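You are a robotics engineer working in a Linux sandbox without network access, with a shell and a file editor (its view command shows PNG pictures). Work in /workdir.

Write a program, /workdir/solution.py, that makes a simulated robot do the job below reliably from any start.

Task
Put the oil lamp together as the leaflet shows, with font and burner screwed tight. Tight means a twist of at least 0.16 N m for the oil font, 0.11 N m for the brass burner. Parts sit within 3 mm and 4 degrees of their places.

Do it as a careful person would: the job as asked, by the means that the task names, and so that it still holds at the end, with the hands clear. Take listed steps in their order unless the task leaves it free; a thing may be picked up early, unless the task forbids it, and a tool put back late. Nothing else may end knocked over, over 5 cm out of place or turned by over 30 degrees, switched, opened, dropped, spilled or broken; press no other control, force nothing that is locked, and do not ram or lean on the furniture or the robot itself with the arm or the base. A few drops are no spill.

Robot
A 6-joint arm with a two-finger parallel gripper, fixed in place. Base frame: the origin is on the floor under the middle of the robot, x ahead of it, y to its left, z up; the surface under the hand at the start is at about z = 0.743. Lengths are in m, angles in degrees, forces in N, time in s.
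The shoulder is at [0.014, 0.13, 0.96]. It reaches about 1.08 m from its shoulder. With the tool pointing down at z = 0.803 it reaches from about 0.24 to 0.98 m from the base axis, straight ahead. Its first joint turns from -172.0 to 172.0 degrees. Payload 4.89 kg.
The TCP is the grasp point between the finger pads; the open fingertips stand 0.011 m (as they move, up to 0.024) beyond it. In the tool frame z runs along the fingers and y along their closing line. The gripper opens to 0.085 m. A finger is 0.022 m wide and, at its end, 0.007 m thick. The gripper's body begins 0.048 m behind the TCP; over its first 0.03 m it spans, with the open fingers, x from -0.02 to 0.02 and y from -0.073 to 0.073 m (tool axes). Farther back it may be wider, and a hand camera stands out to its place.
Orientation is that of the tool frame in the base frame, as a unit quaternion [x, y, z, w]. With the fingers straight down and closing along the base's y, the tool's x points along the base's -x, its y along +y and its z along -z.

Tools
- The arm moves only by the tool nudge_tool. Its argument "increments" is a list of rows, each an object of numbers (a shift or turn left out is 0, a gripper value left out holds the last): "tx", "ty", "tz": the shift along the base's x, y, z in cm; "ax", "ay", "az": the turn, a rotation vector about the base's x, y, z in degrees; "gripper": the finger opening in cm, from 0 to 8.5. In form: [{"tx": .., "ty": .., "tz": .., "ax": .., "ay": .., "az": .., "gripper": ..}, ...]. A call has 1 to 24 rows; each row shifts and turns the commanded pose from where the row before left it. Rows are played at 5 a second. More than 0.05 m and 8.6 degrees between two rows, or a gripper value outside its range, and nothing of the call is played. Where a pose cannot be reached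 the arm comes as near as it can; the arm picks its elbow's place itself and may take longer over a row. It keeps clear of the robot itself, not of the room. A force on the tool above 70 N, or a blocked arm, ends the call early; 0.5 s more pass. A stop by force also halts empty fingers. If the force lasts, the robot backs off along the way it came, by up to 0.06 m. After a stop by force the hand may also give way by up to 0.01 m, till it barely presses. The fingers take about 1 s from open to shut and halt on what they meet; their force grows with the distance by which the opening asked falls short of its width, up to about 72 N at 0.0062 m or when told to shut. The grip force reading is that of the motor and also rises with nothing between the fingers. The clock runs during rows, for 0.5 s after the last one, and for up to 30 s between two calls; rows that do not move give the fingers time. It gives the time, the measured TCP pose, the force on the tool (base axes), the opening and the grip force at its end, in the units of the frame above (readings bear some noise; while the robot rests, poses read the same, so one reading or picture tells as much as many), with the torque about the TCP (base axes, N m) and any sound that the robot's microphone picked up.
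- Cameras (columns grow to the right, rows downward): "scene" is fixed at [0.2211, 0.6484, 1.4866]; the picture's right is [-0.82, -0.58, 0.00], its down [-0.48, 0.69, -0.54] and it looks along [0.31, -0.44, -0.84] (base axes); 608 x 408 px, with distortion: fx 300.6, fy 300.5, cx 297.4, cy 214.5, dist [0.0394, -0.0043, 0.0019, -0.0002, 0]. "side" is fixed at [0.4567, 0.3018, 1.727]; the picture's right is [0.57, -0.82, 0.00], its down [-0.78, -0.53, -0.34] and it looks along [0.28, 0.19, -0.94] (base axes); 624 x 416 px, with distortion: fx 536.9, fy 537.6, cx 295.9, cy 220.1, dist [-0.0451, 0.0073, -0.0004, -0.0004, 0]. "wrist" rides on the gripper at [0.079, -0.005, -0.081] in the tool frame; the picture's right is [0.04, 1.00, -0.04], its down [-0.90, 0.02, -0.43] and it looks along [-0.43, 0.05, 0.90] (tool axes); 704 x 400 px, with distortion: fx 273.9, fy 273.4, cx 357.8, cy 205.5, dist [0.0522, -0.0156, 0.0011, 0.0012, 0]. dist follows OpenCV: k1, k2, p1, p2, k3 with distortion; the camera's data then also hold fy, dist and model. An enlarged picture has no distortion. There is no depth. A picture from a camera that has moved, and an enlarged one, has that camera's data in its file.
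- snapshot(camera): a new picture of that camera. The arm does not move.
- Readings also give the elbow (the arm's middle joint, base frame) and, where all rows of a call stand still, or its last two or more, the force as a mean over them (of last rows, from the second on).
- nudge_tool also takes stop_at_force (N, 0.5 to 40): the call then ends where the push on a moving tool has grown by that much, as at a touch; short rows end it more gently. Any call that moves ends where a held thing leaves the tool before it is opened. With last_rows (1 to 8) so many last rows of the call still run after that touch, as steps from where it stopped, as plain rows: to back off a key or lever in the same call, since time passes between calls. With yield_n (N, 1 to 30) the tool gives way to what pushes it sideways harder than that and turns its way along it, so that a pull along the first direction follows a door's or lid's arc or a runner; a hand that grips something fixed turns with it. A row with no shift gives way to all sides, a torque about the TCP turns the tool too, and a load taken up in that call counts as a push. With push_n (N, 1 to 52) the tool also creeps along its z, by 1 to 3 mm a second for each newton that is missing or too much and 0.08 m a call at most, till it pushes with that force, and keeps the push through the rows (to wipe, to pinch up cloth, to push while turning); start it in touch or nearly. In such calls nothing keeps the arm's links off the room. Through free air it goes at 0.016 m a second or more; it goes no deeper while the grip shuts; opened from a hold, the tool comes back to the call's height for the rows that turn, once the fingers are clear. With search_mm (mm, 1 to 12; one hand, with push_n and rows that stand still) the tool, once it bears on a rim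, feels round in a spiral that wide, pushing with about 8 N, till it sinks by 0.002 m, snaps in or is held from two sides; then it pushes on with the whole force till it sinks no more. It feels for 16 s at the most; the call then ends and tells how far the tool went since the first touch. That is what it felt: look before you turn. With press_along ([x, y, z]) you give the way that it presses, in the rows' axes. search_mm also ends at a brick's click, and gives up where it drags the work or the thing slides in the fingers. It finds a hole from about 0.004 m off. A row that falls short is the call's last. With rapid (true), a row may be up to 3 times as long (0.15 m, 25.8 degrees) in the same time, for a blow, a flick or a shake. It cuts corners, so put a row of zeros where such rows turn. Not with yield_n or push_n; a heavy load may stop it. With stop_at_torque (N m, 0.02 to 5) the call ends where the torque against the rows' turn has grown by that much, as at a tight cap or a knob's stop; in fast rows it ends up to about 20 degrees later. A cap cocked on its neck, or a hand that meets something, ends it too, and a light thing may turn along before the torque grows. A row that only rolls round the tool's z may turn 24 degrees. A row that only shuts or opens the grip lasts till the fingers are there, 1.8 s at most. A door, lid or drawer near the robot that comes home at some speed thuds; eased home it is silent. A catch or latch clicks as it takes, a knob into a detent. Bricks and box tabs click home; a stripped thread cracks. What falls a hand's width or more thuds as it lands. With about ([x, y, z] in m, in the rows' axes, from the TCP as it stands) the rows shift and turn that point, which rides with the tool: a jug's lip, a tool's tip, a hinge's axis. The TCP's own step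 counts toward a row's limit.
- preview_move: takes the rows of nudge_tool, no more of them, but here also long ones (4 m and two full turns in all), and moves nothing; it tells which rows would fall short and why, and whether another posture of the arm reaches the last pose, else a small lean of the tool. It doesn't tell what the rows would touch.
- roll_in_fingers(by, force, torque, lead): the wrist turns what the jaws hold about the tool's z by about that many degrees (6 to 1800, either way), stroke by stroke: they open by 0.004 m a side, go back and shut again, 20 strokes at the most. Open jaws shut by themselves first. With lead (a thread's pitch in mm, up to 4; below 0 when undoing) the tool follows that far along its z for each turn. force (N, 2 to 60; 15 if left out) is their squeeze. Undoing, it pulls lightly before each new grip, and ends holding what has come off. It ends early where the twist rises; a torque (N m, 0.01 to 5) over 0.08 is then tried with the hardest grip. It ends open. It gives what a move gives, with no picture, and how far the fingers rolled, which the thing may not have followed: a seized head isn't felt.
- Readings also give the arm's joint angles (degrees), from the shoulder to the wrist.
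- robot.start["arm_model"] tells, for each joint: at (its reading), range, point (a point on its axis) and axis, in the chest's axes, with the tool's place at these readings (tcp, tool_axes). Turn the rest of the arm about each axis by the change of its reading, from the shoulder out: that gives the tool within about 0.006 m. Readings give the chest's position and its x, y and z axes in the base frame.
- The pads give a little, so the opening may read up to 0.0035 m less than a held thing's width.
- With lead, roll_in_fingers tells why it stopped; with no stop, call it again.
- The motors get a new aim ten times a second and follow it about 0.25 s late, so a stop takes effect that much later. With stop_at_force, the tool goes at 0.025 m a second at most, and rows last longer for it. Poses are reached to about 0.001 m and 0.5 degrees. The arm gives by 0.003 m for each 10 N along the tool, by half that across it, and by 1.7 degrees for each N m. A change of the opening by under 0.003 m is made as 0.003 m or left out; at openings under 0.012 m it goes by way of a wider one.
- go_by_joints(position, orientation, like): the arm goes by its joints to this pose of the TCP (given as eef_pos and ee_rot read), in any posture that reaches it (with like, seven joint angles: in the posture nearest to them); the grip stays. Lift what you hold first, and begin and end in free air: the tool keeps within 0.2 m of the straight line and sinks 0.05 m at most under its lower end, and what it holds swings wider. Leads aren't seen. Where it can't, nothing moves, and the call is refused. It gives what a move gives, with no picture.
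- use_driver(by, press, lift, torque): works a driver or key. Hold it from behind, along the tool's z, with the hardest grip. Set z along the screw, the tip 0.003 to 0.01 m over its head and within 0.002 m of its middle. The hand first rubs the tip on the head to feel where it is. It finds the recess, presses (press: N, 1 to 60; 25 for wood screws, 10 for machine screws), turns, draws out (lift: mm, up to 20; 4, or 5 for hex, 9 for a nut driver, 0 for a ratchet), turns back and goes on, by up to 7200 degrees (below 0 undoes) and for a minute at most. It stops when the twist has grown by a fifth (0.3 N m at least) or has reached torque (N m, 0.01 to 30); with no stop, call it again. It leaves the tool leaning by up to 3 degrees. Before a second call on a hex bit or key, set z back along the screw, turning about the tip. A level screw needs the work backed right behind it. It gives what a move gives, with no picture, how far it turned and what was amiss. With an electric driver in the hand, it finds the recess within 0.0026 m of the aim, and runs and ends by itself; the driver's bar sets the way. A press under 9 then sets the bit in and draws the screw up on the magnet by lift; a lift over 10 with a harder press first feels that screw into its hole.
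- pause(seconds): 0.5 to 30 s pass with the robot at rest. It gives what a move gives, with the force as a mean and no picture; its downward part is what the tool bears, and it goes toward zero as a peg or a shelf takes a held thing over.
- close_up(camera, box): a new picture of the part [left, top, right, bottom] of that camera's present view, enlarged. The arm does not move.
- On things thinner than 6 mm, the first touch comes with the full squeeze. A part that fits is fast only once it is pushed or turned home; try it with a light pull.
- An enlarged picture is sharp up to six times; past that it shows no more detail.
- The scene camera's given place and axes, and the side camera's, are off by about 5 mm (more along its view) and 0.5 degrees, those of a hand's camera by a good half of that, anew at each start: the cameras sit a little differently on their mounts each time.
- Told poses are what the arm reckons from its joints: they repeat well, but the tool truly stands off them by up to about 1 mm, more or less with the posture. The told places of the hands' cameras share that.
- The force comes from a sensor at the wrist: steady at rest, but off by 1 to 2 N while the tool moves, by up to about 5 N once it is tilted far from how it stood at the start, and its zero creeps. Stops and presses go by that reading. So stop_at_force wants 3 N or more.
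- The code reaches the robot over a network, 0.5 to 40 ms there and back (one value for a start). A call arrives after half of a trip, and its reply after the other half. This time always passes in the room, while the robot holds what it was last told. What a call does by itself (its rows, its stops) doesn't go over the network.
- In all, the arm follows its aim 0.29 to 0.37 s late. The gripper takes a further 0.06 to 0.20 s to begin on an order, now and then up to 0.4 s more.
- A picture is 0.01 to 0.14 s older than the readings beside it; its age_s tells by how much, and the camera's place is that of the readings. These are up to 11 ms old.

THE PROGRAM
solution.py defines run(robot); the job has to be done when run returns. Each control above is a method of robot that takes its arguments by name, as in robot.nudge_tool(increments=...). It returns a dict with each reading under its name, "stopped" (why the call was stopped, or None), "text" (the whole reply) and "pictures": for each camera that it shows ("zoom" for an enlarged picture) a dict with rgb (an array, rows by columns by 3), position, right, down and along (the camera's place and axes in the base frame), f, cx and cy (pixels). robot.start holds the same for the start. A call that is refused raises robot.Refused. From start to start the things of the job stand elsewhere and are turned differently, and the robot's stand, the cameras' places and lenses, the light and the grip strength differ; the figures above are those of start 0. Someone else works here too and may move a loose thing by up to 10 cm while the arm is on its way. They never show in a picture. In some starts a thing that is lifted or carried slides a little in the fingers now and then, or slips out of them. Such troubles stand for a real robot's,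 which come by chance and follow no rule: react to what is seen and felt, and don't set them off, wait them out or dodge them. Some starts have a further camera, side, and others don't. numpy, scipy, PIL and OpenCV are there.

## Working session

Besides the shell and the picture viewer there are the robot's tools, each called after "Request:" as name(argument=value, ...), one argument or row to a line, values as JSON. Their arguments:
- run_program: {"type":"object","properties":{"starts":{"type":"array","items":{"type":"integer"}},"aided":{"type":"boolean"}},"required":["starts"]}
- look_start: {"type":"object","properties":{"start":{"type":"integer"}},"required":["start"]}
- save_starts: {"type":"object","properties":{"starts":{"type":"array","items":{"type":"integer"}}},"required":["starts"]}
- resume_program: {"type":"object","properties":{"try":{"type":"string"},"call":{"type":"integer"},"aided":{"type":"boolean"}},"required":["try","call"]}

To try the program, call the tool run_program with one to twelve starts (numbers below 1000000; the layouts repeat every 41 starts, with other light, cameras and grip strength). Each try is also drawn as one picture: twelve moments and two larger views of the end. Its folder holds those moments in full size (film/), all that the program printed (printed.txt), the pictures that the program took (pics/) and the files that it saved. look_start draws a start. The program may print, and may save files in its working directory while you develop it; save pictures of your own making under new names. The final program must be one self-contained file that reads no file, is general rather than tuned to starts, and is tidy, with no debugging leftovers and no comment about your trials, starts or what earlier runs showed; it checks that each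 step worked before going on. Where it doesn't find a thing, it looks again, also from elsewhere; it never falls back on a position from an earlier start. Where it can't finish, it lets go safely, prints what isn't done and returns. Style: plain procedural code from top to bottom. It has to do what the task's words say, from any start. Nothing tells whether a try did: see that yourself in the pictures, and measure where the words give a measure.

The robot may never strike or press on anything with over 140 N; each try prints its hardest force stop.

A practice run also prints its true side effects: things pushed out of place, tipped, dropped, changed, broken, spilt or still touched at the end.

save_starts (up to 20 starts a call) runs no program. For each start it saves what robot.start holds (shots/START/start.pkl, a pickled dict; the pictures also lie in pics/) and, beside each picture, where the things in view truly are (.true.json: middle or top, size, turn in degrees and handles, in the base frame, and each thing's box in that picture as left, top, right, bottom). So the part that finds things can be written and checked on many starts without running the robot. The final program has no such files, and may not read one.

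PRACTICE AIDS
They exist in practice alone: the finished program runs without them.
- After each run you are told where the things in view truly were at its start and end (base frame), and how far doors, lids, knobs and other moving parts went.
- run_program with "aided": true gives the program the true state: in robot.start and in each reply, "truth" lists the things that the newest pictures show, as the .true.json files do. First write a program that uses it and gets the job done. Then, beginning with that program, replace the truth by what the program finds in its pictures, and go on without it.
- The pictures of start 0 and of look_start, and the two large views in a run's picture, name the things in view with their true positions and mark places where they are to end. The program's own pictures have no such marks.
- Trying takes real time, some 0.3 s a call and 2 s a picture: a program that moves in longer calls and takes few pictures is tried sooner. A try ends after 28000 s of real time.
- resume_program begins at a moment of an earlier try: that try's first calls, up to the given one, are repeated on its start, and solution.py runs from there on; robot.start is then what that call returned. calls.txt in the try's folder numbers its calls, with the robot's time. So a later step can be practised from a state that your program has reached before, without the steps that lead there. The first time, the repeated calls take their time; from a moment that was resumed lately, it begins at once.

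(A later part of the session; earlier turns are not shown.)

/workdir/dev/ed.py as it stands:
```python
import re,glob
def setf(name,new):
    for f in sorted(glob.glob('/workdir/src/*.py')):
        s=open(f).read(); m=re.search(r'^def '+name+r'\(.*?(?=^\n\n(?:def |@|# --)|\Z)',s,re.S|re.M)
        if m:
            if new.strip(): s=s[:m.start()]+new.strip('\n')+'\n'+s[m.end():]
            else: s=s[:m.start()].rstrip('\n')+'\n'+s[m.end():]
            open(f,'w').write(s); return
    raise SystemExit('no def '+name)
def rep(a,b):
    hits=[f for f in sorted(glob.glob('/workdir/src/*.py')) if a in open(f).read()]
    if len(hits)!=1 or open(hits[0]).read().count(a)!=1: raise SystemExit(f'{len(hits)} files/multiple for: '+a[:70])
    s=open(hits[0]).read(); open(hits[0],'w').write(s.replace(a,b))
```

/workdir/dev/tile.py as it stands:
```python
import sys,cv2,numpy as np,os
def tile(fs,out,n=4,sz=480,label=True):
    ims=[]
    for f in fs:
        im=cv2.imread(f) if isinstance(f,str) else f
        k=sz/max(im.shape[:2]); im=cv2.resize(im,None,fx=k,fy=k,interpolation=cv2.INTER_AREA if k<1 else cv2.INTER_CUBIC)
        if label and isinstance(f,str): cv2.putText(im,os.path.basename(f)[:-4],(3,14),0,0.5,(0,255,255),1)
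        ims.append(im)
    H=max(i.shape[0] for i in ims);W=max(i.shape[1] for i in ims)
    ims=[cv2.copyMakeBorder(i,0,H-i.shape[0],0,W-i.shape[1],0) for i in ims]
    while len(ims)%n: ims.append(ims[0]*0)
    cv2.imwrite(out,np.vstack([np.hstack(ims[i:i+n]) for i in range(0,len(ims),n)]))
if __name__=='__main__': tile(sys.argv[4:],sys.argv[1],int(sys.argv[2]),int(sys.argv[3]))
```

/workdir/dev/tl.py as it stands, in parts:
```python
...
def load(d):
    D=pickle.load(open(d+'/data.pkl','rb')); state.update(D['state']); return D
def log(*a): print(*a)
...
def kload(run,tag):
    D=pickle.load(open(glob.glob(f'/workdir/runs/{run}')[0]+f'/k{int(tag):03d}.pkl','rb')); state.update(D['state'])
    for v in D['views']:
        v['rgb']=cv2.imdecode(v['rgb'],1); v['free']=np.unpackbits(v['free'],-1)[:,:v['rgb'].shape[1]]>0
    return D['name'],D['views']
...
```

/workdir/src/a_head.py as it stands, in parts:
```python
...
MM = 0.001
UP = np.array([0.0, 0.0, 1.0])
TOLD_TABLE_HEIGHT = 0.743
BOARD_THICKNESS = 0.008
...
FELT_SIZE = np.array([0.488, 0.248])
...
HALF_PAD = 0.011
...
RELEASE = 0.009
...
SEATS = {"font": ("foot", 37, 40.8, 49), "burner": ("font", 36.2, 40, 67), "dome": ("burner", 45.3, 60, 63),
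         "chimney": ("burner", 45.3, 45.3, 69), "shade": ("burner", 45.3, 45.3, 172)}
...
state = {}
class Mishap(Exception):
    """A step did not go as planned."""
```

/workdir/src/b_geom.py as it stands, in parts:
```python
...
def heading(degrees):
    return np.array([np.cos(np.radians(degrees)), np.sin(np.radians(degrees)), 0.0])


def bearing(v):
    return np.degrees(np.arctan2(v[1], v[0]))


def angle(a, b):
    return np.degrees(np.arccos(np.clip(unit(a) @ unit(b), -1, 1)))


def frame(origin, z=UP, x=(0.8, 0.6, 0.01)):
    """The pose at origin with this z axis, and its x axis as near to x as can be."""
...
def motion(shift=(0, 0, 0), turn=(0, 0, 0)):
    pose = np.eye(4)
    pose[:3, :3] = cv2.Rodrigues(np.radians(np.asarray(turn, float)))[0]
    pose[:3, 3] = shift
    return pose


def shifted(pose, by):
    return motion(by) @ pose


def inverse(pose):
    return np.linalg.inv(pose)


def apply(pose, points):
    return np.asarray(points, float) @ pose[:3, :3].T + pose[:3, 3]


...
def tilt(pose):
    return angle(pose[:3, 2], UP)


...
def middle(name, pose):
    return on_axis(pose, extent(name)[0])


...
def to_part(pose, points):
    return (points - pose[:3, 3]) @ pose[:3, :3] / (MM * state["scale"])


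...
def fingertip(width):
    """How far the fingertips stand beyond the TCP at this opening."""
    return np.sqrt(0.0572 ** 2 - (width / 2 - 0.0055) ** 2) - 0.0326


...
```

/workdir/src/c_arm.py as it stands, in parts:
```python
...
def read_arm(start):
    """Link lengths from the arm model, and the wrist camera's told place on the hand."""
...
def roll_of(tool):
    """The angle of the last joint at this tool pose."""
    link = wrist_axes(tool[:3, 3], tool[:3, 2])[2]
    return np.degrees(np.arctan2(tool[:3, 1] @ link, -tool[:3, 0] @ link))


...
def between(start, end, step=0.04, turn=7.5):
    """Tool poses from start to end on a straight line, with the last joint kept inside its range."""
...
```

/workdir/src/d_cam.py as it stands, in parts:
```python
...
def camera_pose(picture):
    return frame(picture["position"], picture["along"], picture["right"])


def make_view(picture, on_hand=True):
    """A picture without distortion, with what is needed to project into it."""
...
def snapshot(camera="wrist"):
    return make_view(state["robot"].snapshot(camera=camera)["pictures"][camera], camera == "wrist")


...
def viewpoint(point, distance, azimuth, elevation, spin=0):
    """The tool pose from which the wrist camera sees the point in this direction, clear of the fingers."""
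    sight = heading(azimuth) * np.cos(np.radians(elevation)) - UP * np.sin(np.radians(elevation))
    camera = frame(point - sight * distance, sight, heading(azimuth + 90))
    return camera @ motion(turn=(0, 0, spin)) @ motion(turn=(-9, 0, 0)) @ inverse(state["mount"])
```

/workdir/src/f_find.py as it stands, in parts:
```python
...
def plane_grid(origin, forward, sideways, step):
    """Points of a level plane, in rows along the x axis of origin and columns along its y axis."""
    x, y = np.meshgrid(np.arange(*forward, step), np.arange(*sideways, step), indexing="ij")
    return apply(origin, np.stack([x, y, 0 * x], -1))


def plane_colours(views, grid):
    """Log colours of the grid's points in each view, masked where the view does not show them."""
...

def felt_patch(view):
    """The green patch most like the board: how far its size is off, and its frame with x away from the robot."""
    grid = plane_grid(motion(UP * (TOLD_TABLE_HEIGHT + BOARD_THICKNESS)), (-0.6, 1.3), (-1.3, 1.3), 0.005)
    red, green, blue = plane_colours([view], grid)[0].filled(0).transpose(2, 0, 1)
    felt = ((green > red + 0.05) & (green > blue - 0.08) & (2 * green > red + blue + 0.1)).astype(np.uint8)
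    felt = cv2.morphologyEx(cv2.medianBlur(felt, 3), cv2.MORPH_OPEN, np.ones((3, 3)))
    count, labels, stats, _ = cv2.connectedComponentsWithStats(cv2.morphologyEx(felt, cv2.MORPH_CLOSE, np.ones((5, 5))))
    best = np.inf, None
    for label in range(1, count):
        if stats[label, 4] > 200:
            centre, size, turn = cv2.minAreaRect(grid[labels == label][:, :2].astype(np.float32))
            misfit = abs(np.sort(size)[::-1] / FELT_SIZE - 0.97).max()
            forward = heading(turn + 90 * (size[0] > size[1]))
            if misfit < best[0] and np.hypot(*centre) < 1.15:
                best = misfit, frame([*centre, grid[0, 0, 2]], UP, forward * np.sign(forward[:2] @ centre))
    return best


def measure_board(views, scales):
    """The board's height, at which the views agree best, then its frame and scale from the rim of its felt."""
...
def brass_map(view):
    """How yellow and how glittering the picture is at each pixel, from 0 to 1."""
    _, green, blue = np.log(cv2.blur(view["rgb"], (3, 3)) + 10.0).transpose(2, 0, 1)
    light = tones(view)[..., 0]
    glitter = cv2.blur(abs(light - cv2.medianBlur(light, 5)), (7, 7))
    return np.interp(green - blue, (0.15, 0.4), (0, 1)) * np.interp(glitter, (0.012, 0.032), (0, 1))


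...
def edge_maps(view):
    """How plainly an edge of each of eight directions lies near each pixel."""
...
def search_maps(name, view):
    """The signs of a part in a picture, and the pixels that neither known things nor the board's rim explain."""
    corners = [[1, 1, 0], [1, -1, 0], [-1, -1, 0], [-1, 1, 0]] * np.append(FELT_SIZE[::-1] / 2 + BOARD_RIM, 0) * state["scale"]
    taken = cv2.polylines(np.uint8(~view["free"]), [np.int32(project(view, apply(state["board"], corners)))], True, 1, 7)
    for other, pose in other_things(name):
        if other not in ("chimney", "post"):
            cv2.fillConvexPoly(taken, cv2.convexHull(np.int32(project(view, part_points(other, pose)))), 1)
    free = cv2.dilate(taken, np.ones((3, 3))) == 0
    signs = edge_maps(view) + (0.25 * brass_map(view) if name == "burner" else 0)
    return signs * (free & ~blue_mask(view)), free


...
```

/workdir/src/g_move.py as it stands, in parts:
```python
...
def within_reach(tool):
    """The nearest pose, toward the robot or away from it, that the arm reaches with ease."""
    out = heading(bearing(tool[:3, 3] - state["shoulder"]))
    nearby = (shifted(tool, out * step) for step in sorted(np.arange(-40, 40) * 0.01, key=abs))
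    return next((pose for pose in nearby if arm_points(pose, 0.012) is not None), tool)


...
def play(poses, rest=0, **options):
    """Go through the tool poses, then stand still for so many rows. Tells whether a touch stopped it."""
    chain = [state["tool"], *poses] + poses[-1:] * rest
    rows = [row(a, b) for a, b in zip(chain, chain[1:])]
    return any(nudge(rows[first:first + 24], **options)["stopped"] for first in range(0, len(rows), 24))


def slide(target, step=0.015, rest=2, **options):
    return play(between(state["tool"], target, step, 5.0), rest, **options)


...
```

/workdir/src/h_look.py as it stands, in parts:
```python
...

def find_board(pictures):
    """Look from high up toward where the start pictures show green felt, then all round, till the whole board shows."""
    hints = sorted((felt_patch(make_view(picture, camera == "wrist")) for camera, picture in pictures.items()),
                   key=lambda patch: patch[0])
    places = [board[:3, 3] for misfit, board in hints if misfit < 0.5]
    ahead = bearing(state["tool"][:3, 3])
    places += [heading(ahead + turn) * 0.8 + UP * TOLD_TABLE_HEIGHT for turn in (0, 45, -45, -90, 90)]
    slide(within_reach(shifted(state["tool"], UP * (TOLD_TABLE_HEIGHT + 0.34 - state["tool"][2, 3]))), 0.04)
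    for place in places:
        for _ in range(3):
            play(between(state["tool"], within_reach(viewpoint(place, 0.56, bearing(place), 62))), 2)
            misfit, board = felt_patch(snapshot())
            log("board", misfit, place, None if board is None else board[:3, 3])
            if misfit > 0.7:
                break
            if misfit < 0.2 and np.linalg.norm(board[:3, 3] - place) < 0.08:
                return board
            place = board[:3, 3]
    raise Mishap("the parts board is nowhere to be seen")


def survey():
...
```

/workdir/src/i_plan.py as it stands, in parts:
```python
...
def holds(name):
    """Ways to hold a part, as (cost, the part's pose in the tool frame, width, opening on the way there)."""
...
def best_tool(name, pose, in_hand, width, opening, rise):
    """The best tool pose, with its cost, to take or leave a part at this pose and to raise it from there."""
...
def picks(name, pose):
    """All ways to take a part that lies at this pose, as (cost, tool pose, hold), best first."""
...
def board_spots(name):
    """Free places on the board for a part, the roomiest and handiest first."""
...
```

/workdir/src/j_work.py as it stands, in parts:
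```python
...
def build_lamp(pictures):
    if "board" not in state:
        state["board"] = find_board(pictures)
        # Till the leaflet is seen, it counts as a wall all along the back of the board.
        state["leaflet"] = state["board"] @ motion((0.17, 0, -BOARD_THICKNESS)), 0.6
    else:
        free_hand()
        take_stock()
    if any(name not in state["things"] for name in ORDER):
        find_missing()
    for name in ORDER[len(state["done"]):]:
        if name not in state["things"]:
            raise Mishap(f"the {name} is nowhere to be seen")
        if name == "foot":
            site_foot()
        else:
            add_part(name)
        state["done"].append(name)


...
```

View /tmp/o.png

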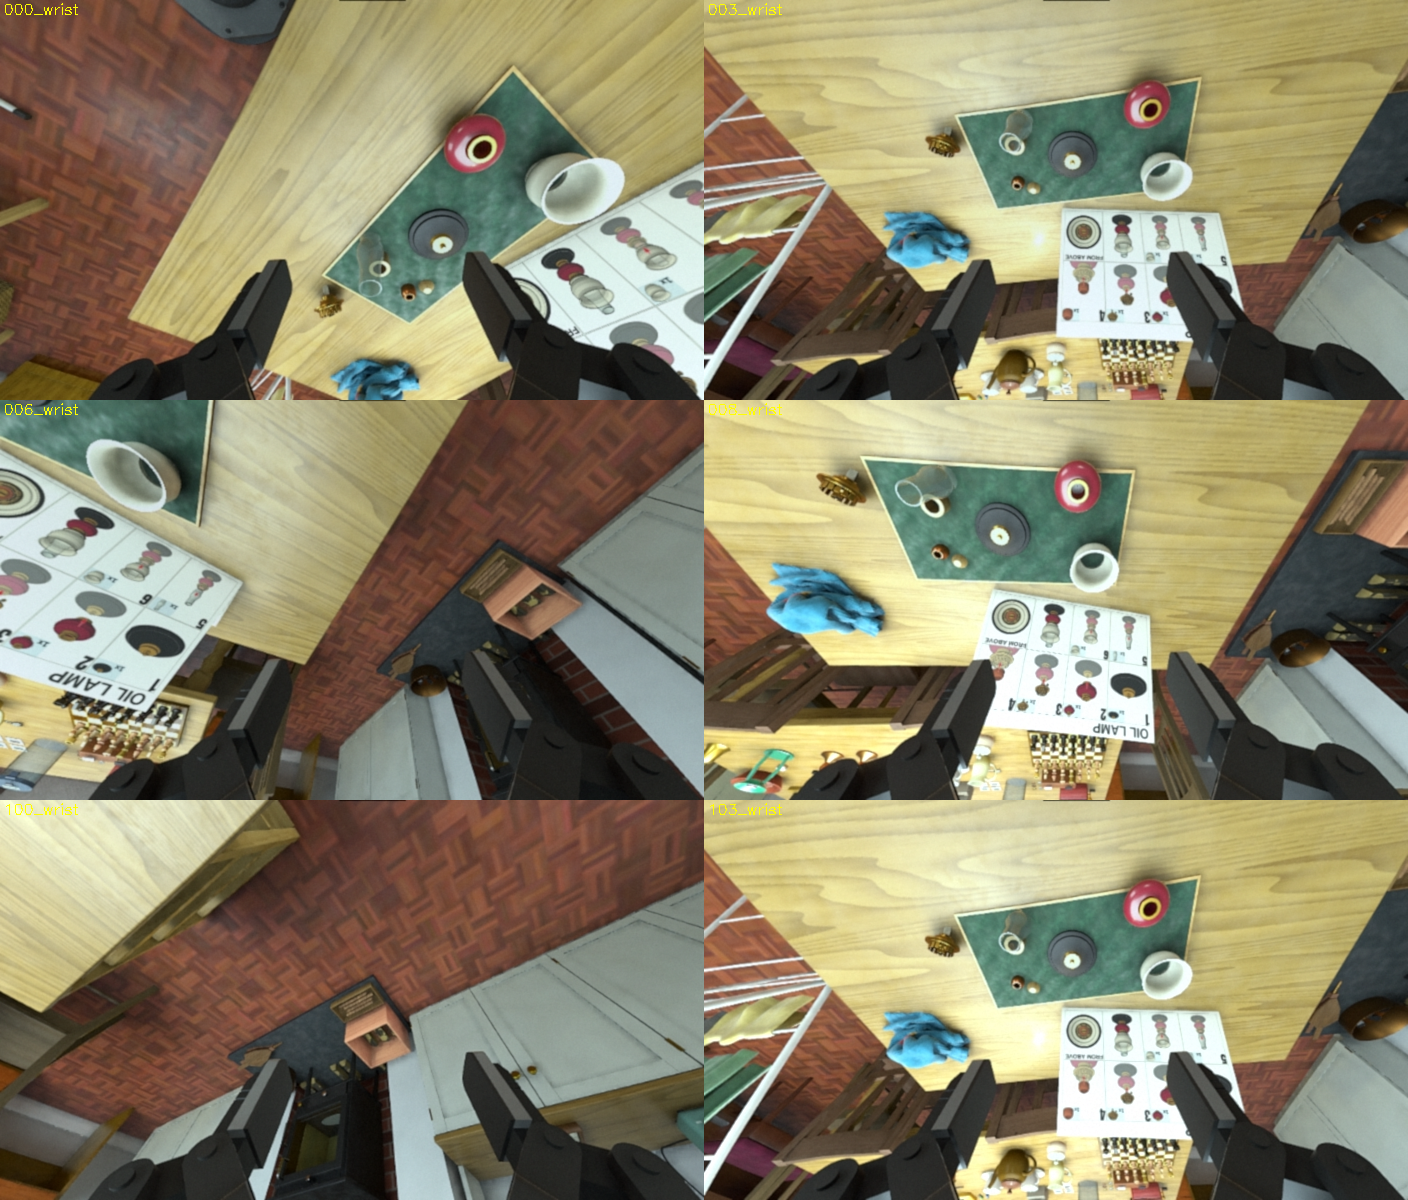

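```bash
cd /workdir && cat > /tmp/e.py <<'E'
exec(open('/workdir/dev/ed.py').read())
setf('felt_patch','''
def felt_patch(view):
    """The green patch most like the board: how far its size is off, and its frame with x away from the robot."""
    grid = plane_grid(motion(UP * (TOLD_TABLE_HEIGHT + BOARD_THICKNESS)), (-0.6, 1.3), (-1.3, 1.3), 0.005)
    red, green, blue = plane_colours([view], grid)[0].filled(0).transpose(2, 0, 1)
    greenness = np.minimum(green - red, 2 * green - red - blue - 0.05) * (green > blue - 0.08)
    best = np.inf, None
    for least in 0.02, 0.05, 0.1, 0.16, 0.23:
        felt = cv2.morphologyEx(cv2.medianBlur(np.uint8(greenness > least), 3), cv2.MORPH_OPEN, np.ones((3, 3)))
        _, labels, stats, _ = cv2.connectedComponentsWithStats(cv2.morphologyEx(felt, cv2.MORPH_CLOSE, np.ones((5, 5))))
        for label in np.flatnonzero(stats[1:, 4] > 200) + 1:
            centre, size, turn = cv2.minAreaRect(np.float32(grid[labels == label][:, :2]))
            cover = stats[label, 4] * 0.005 ** 2 / np.prod(size)
            misfit = abs(np.sort(size)[::-1] / FELT_SIZE - 0.97).max() + max(0, 0.6 - cover)
            forward = heading(turn + 90 * (size[0] > size[1]))
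            if misfit < best[0] and np.hypot(*centre) < 1.05:
                best = misfit, frame([*centre, grid[0, 0, 2]], UP, forward * np.sign(forward[:2] @ centre))
    return best
''')
setf('find_board','''
def find_board(pictures):
    """Look from high up toward where the start pictures show green felt, then to both sides, till the whole board shows."""
    hints = sorted((felt_patch(make_view(picture, camera == "wrist")) for camera, picture in pictures.items()),
                   key=lambda patch: patch[0])
    places = [board[:3, 3] for misfit, board in hints if misfit < 0.4]
    ahead = bearing(pictures["wrist"]["position"])
    places += [heading(ahead + turn) * 0.8 + UP * TOLD_TABLE_HEIGHT for turn in (0, 35, -35)]
    slide(within_reach(shifted(state["tool"], UP * (TOLD_TABLE_HEIGHT + 0.34 - state["tool"][2, 3]))), 0.04)
    for place in places:
        for _ in range(2):
            play(between(state["tool"], within_reach(viewpoint(place, 0.56, bearing(place), 62))), 2)
            misfit, board = felt_patch(snapshot())
            log("board", misfit, place, None if board is None else board[:3, 3])
            if misfit > 0.3:
                break
            if misfit < 0.2 and np.linalg.norm(board[:3, 3] - place) < 0.1:
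                return board
            place = board[:3, 3]
    raise Mishap("the parts board is nowhere to be seen")
''')
rep('''    signs = edge_maps(view) + (0.25 * brass_map(view) if name == "burner" else 0)
''','''    signs = edge_maps(view) + np.float32(0.25 * brass_map(view) if name == "burner" else 0)
''')
E
python3 /tmp/e.py; cat > /tmp/b.py <<'E'
exec(open('/workdir/dev/tl.py').read())
import json
state.update(scale=1,mount_error=np.zeros(6),calibrated=False)
for s in sorted(map(int,os.listdir('/workdir/shots'))):
    st=pickle.load(open(f'/workdir/shots/{s}/start.pkl','rb')); read_arm(st)
    R=sorted(((*felt_patch(make_view(p,c=='wrist')),c) for c,p in st['pictures'].items()),key=lambda p:p[0])
    print(s,*['%s %.2f/%.0f'%(c[:2],m,np.linalg.norm(b[:3,3]-R[0][1][:3,3])*100 if b is not None else -1) for m,b,c in R],end=' | ')
print()
for d in sorted(glob.glob('/workdir/runs/01[0567]_*')):
    fs=sorted(glob.glob(d+'/pics/*wrist.png'))
    if len(fs)<2: continue
    p=json.load(open(fs[1][:-3]+'json')); p=p.get('camera',p); p['rgb']=cv2.imread(fs[1])[:,:,::-1]
    p['f']=p.get('f',p.get('fx')); state['tool']=camera_pose(p)@inverse(state['mount'])
    m,b=felt_patch(make_view(p)); print(d[-11:],'%.2f'%m,b[:2,3].round(2),end=' | ')
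E
python3 /tmp/b.py
```

```text
0 sc 0.00/0 wr 0.01/2 si 0.01/2 | 1 sc 0.01/0 si 0.02/2 wr 0.31/15 | 2 si 0.00/0 sc 0.04/1 wr 0.21/3 | 3 si 0.02/0 sc 0.03/0 wr 0.03/0 | 4 si 0.01/0 sc 0.02/1 wr 0.34/4 | 5 sc 0.04/0 si 0.05/0 wr 0.52/7 | 6 si 0.04/0 sc 0.20/3 wr inf/-1 | 7 si 0.01/0 sc 0.02/1 wr 0.61/9 | 8 sc 0.02/0 si 0.04/1 wr 0.05/1 | 9 si 0.04/0 wr 0.04/1 sc 0.09/2 | 10 sc 0.00/0 si 0.00/2 wr 0.37/3 | 11 si 0.04/0 sc 0.04/2 wr 0.05/2 | 12 si 0.02/0 sc 0.03/1 wr 0.50/13 | 13 sc 0.04/0 si 0.05/1 wr 0.50/13 | 14 si 0.00/0 sc 0.01/1 wr 0.45/10 | 15 sc 0.00/0 si 0.01/1 wr 0.02/1 | 16 si 0.02/0 sc 0.03/1 wr 0.18/4 | 17 si 0.01/0 sc 0.01/1 wr 0.41/11 | 18 wr 0.02/0 si 0.03/1 sc 0.07/3 | 19 si 0.00/0 sc 0.01/1 wr 0.22/3 | 20 si 0.00/0 sc 0.00/0 wr 0.44/11 | 21 si 0.01/0 sc 0.01/1 wr 0.14/5 | 22 si 0.00/0 wr 0.01/0 sc 0.01/0 | 23 sc 0.00/0 si 0.01/1 wr 0.02/1 | 24 sc 0.04/0 si 0.05/0 wr 0.50/11 | 25 si 0.02/0 sc 0.03/1 wr 0.40/9 | 26 si 0.07/0 sc 0.07/1 wr 0.12/2 | 27 si 0.01/0 sc 0.01/2 wr 0.48/11 | 28 si 0.00/0 sc 0.01/1 wr inf/-1 | 29 si 0.00/0 sc 0.01/1 wr 0.43/12 | 30 si 0.01/0 sc 0.02/1 wr 0.56/16 | 31 sc 0.01/0 si 0.02/1 wr 0.42/11 | 32 sc 0.01/0 si 0.01/1 wr 0.50/8 | 33 sc 0.03/0 si 0.06/0 wr 0.32/8 | 34 si 0.00/0 sc 0.01/1 wr 0.02/0 | 35 si 0.01/0 sc 0.01/0 wr 0.21/5 | 36 si 0.00/0 sc 0.01/1 wr 0.28/3 | 37 si 0.02/0 sc 0.03/1 wr 0.49/16 | 38 sc 0.05/0 si 0.06/1 wr 0.23/5 | 39 sc 0.01/0 si 0.01/1 wr 0.02/1 | 40 sc 0.00/0 si 0.01/1 wr 0.58/17 | 41 sc 0.00/0 si 0.01/0 wr 0.39/3 | 42 si 0.02/0 sc 0.02/1 wr 0.47/5 | 43 sc 0.01/0 si 0.01/2 wr 0.40/6 | 44 sc 0.02/0 wr 0.04/1 si 0.04/1 | 45 si 0.01/0 wr 0.61/10 sc inf/-1 | 46 sc 0.02/0 si 0.05/1 wr 0.50/12 | 47 sc 0.07/0 wr 0.08/2 si 0.12/5 | 82 sc 0.01/0 si 0.01/1 wr 0.23/5 | 83 si 0.01/0 sc 0.01/1 wr 0.19/5 | 84 sc 0.00/0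 si 0.01/1 wr 0.09/1 | 85 si 0.01/0 sc 0.02/0 wr 0.46/11 | 123 wr 0.01/0 sc 0.01/2 si 0.08/0 | 124 si 0.01/0 sc 0.02/2 wr 0.42/11 | 
10_start410 0.01 [0.72 0.43] | 10_start413 0.03 [0.64 0.49] | 10_start414 0.02 [0.54 0.62] | 10_start417 0.01 [0.82 0.43] | 10_start418 0.02 [0.77 0.51] | 10_start419 0.04 [0.61 0.54] | 10_start421 0.06 [0.5  0.54] | 10_start430 0.01 [0.65 0.5 ] | 10_start431 0.01 [0.53 0.5 ] | 10_start435 0.07 [0.54 0.54] | 10_start436 0.08 [0.53 0.49] | 10_start438 0.00 [0.72 0.45] | /015_start0 0.01 [0.72 0.43] | /015_start1 0.02 [0.56 0.6 ] | 015_start11 0.04 [0.5  0.54] | /015_start2 0.01 [0.69 0.42] | 015_start21 0.01 [0.53 0.5 ] | 015_start26 0.08 [0.54 0.5 ] | /015_start3 0.02 [0.64 0.5 ] | /015_start4 0.01 [0.53 0.62] | /015_start5 0.06 [0.6  0.45] | /015_start9 0.04 [0.62 0.54] | 016_start11 0.04 [0.5  0.54] | 016_start13 0.04 [0.66 0.48] | 016_start20 0.00 [0.65 0.5 ] | 016_start26 0.07 [0.54 0.5 ] | 016_start28 0.02 [0.72 0.45] | /016_start3 0.02 [0.64 0.5 ] | 016_start37 0.02 [0.75 0.47] | /016_start4 0.01 [0.53 0.62] | /016_start5 0.06 [0.6  0.45] | /016_start6 0.04 [0.62 0.47] | /016_start7 0.01 [0.81 0.43] | /016_start8 0.04 [0.77 0.5 ] | 017_start10 0.00 [0.69 0.28] | 017_start11 0.04 [0.5  0.54] | 017_start12 0.04 [0.68 0.43] | 017_start14 0.02 [0.6  0.59] | 017_start15 0.03 [0.63 0.42] | 017_start16 0.03 [0.47 0.71] | 017_start17 0.00 [0.5  0.52] | 017_start18 0.02 [0.64 0.57] | 017_start19 0.00 [0.66 0.51] | 017_start20 0.00 [0.65 0.5 ] | 017_start28 0.02 [0.72 0.45] | 017_start37 0.02 [0.75 0.47] | 
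```

```bash
cd /workdir && awk '/plan dome/,0' runs/017_start28/log.txt | cut -c1-220 | head -16;  grep 'locate dome' runs/017_start28/log.txt | head -5; cat > /tmp/b.py <<'E'
exec(open('/workdir/dev/tl.py').read())
for r,k,name in ('017_start28',21,'dome'),('017_start28',29,'dome'),('017_start20',25,'chimney'):
    kload(r,k); pose=state['things'][name]; p=middle(name,pose)
    print(r,p,tilt(pose),'az',bearing(pose[:3,2])-bearing(p-state['shoulder']),np.linalg.norm((p-state['shoulder'])[:2]),to_part(state['board'],p))
    print(' holds',sorted({(round(w*1e3),round(angle(h[:3,2],-UP)),round(apply(inverse(h),[0,0,fingertip(w)-HALF_PAD])[2]*1e3)) for c,h,w,o in holds(name)}))
    ch=picks(name,pose)
    print(' picks',[(round(w*1e3),round(np.degrees(np.arctan2(h[0,2],-h[2,2]))),round(angle(t[:3,2],-UP)),round(roll_of(t))) for c,t,(h,w,o) in ch if o-w>.01])
    base, seat, release, entry = SEATS[name]; size=MM*state['scale']
    target=frame(state['things'][base][:3, 3] + UP * release * size); rise=(entry - release) * size + 0.014
    print(' places',[(round(w*1e3),round(np.degrees(np.arctan2(h[0,2],-h[2,2])))) for c,h,w,o in holds(name) if o-w>.01 and best_tool(name,target,h,w,w+RELEASE,rise)[1] is not None])
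    print([to_part(state['board'],s)[:2].round() for s in board_spots(name)[:40:8]],len(board_spots(name)))
E
python3 /tmp/b.py
```

```text
plan dome 18 None k021
stage dome 0 [0.5843 0.4687 0.7594] 0
    2 {} t662 c210 p[0.6476 0.3443 0.9665] F[ 0.  -0.8  0.6] T[0.04 0.02 0.04] w0.0480 g0.0 j6 -65.7 
    13 {} t665 c210 p[0.9086 0.4159 0.8183] F[-0.5 -0.6  0.5] T[ 0.06 -0.07  0.01] w0.0480 g0.1 j6 -22.1 
glance dome 0.91 moved 0.0007 [-0.497  -0.0015 -0.8677  0.0074  0.0007  0.0732] k022
    12 {'stop_at_force': 8} t673 c211 p[0.916  0.4234 0.7742] F[ 0.3 -0.7  0.6] T[0.08 0.05 0.03] w0.0480 g0.1 j6 -21.7 
    2 {} t675 c211 p[0.9162 0.4235 0.7747] F[-0.7 -0.9  0.4] T[ 0.13 -0.13 -0.02] w0.0308 g46.1 j6 -21.8 
    7 {} t677 c211 p[0.9157 0.4234 0.8093] F[-0.7 -0.9 -0.5] T[ 0.13 -0.11 -0.01] w0.0000 g8.6 j6 -21.8 stopped in row 7: the held thing left the tool; the commanded pose is now the measured one
MISHAP the move was stopped in row 7: the held thing left the tool k023
    5 {} t678 c211 p[0.9157 0.4234 0.8091] F[-0.5 -0.6 -0.6] T[ 0.09 -0.1  -0.01] w0.0000 g29.9 j6 -21.8 
    2 {} t680 c211 p[0.9157 0.4234 0.8091] F[-0.4 -0.9 -0.4] T[ 0.14 -0.06  0.  ] w0.0099 g0.0 j6 -21.8 
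    14 {} t684 c211 p[0.6528 0.3849 0.9676] F[-0.3 -0.5 -0.4] T[ 0.08 -0.07  0.  ] w0.0099 g0.1 j6 35.5 
    10 {} t687 c211 p[0.6808 0.3962 0.964 ] F[-0.7 -1.3  0.2] T[ 0.2  -0.11  0.  ] w0.0099 g0.0 j6 -11.3 
    11 {} t690 c211 p[0.6474 0.3438 0.9623] F[-0.5 -0.4  0.5] T[ 0.   -0.05 -0.01] w0.0099 g0.1 j6 -66.2 
locate burner 0.62 [0.6617 0.3767 0.8483] tilt 0.5 moved 0.0008 3 k024
over seat burner [0.5 0.3] 0.4 0.5
locate dome 0.36 [0.855  0.3877 0.7525] tilt 0.8 moved 0.0046 3 k006
locate dome 0.76 [0.9163 0.4239 0.7562] tilt 17.9 moved 0.0040 3 k007
locate dome 0.68 [0.9493 0.405  0.7519] tilt 179.4 moved 0.0049 3 k028
locate dome 0.72 [0.9493 0.405  0.7517] tilt 179.6 moved 0.0001 3 k032
locate dome 0.7 [0.949  0.4047 0.7521] tilt 179.6 moved 0.0005 3 k038
017_start28 [0.9163 0.4239 0.7562] 17.868905218985336 az 9.492156901463186 0.9552112075506588 [ 145.2339 -137.7591    8.4515]
 holds [(32, 0, 4), (32, 0, 13), (32, 0, 17), (32, 10, 2), (32, 10, 15), (32, 10, 19), (32, 20, 0), (32, 20, 17), (32, 30, -1), (32, 30, 17), (32, 40, -1), (32, 40, 18), (32, 50, -1), (32, 50, 18), (32, 60, -1), (32, 60, 17), (32, 70, 0), (32, 70, 17), (32, 80, 2), (32, 80, 15), (32, 90, 4), (32, 90, 13), (32, 100, 2), (32, 100, 15), (32, 110, 0), (32, 110, 17), (32, 120, -1), (32, 120, 17), (32, 130, -1), (32, 130, 18), (32, 140, -1), (32, 140, 18), (32, 150, -1), (32, 150, 17), (32, 160, 0), (32, 160, 17), (32, 170, 2), (32, 170, 15), (32, 180, 4), (32, 180, 13)]
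 picks [(32, -30, 12, -22), (32, -40, 22, -21), (32, -50, 32, -21), (32, 30, 12, 158), (32, 40, 22, 159), (32, 50, 32, 159), (32, -60, 42, -19), (32, 60, 42, 161), (32, 70, 52, 164)]
 places [(32, -10), (32, 0), (32, 10)]
[array([-103.,  103.]), array([-93., 228.]), array([-93., 103.]), array([-52., 228.]), array([-41., 228.])] 593
017_start28 [0.9493 0.405  0.7519] 179.43337346149207 az -11.415704019638028 0.9769107850015976 [ 159.0182 -173.7402    5.033 ]
 holds [(32, 0, 4), (32, 0, 13), (32, 0, 17), (32, 10, 2), (32, 10, 15), (32, 10, 19), (32, 20, 0), (32, 20, 17), (32, 30, -1), (32, 30, 17), (32, 40, -1), (32, 40, 18), (32, 50, -1), (32, 50, 18), (32, 60, -1), (32, 60, 17), (32, 70, 0), (32, 70, 17), (32, 80, 2), (32, 80, 15), (32, 90, 4), (32, 90, 13), (32, 100, 2), (32, 100, 15), (32, 110, 0), (32, 110, 17), (32, 120, -1), (32, 120, 17), (32, 130, -1), (32, 130, 18), (32, 140, -1), (32, 140, 18), (32, 150, -1), (32, 150, 17), (32, 160, 0), (32, 160, 17), (32, 170, 2), (32, 170, 15), (32, 180, 4), (32, 180, 13)]
 picks [(32, 140, 41, -8), (32, 150, 31, 1), (32, 160, 21, 1), (32, -150, 30, 129), (32, -140, 40, 118), (32, -160, 20, 140)]
 places [(32, -10), (32, 0), (32, 10)]
[array([-103.,  103.]), array([-93., 228.]), array([-93., 103.]), array([-52., 228.]), array([-21.,  93.])] 593
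017_start20 [0.9341 0.5442 0.7673] 95.40256149533526 az 1.255993537827468 1.0296324486669433 [ 266.262  -136.5915   15.7419]
 holds [(35, 0, 104), (35, 10, 106), (35, 20, 107), (35, 30, 108), (35, 40, 109), (35, 50, 109), (35, 60, 108), (35, 70, 107), (35, 80, 106), (35, 90, 104), (35, 100, 106), (35, 110, 107), (35, 120, 108), (35, 130, 109), (42, 50, 0), (42, 60, 0), (42, 70, 1), (42, 80, 3), (42, 90, 5), (42, 100, 3), (42, 110, 1), (42, 120, 0), (42, 130, 0), (42, 140, 0), (42, 150, 0), (42, 160, 1), (42, 170, 3), (42, 180, 5), (50, 40, 42), (50, 50, 42), (50, 60, 41), (50, 70, 40), (50, 80, 39), (50, 90, 37), (50, 100, 39), (50, 110, 40), (50, 120, 41), (50, 130, 42), (50, 140, 42), (50, 150, 41), (50, 160, 40), (50, 170, 39), (50, 180, 37)]
 picks [(50, -120, 25, -9), (50, -130, 35, -9), (42, -110, 15, -10), (42, -120, 25, -10), (50, 130, 36, 166), (42, -130, 35, -9), (50, -140, 45, -8), (50, 140, 46, 165), (42, 120, 27, 168), (42, 130, 36, 166), (42, 140, 46, 165), (42, 150, 55, 165)]
 places [(35, -100), (35, -90), (35, -80), (35, -70), (35, -60), (35, -50), (35, -40), (35, -30), (35, -20), (35, -10), (35, 0), (35, 10), (35, 20), (35, 30), (35, 40), (35, 50), (35, 60), (35, 70), (50, -90), (50, -80), (50, -70), (50, -60), (50, -50), (50, -40), (50, 40), (50, 50), (50, 60), (50, 70), (50, 80)]
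[] 0
```

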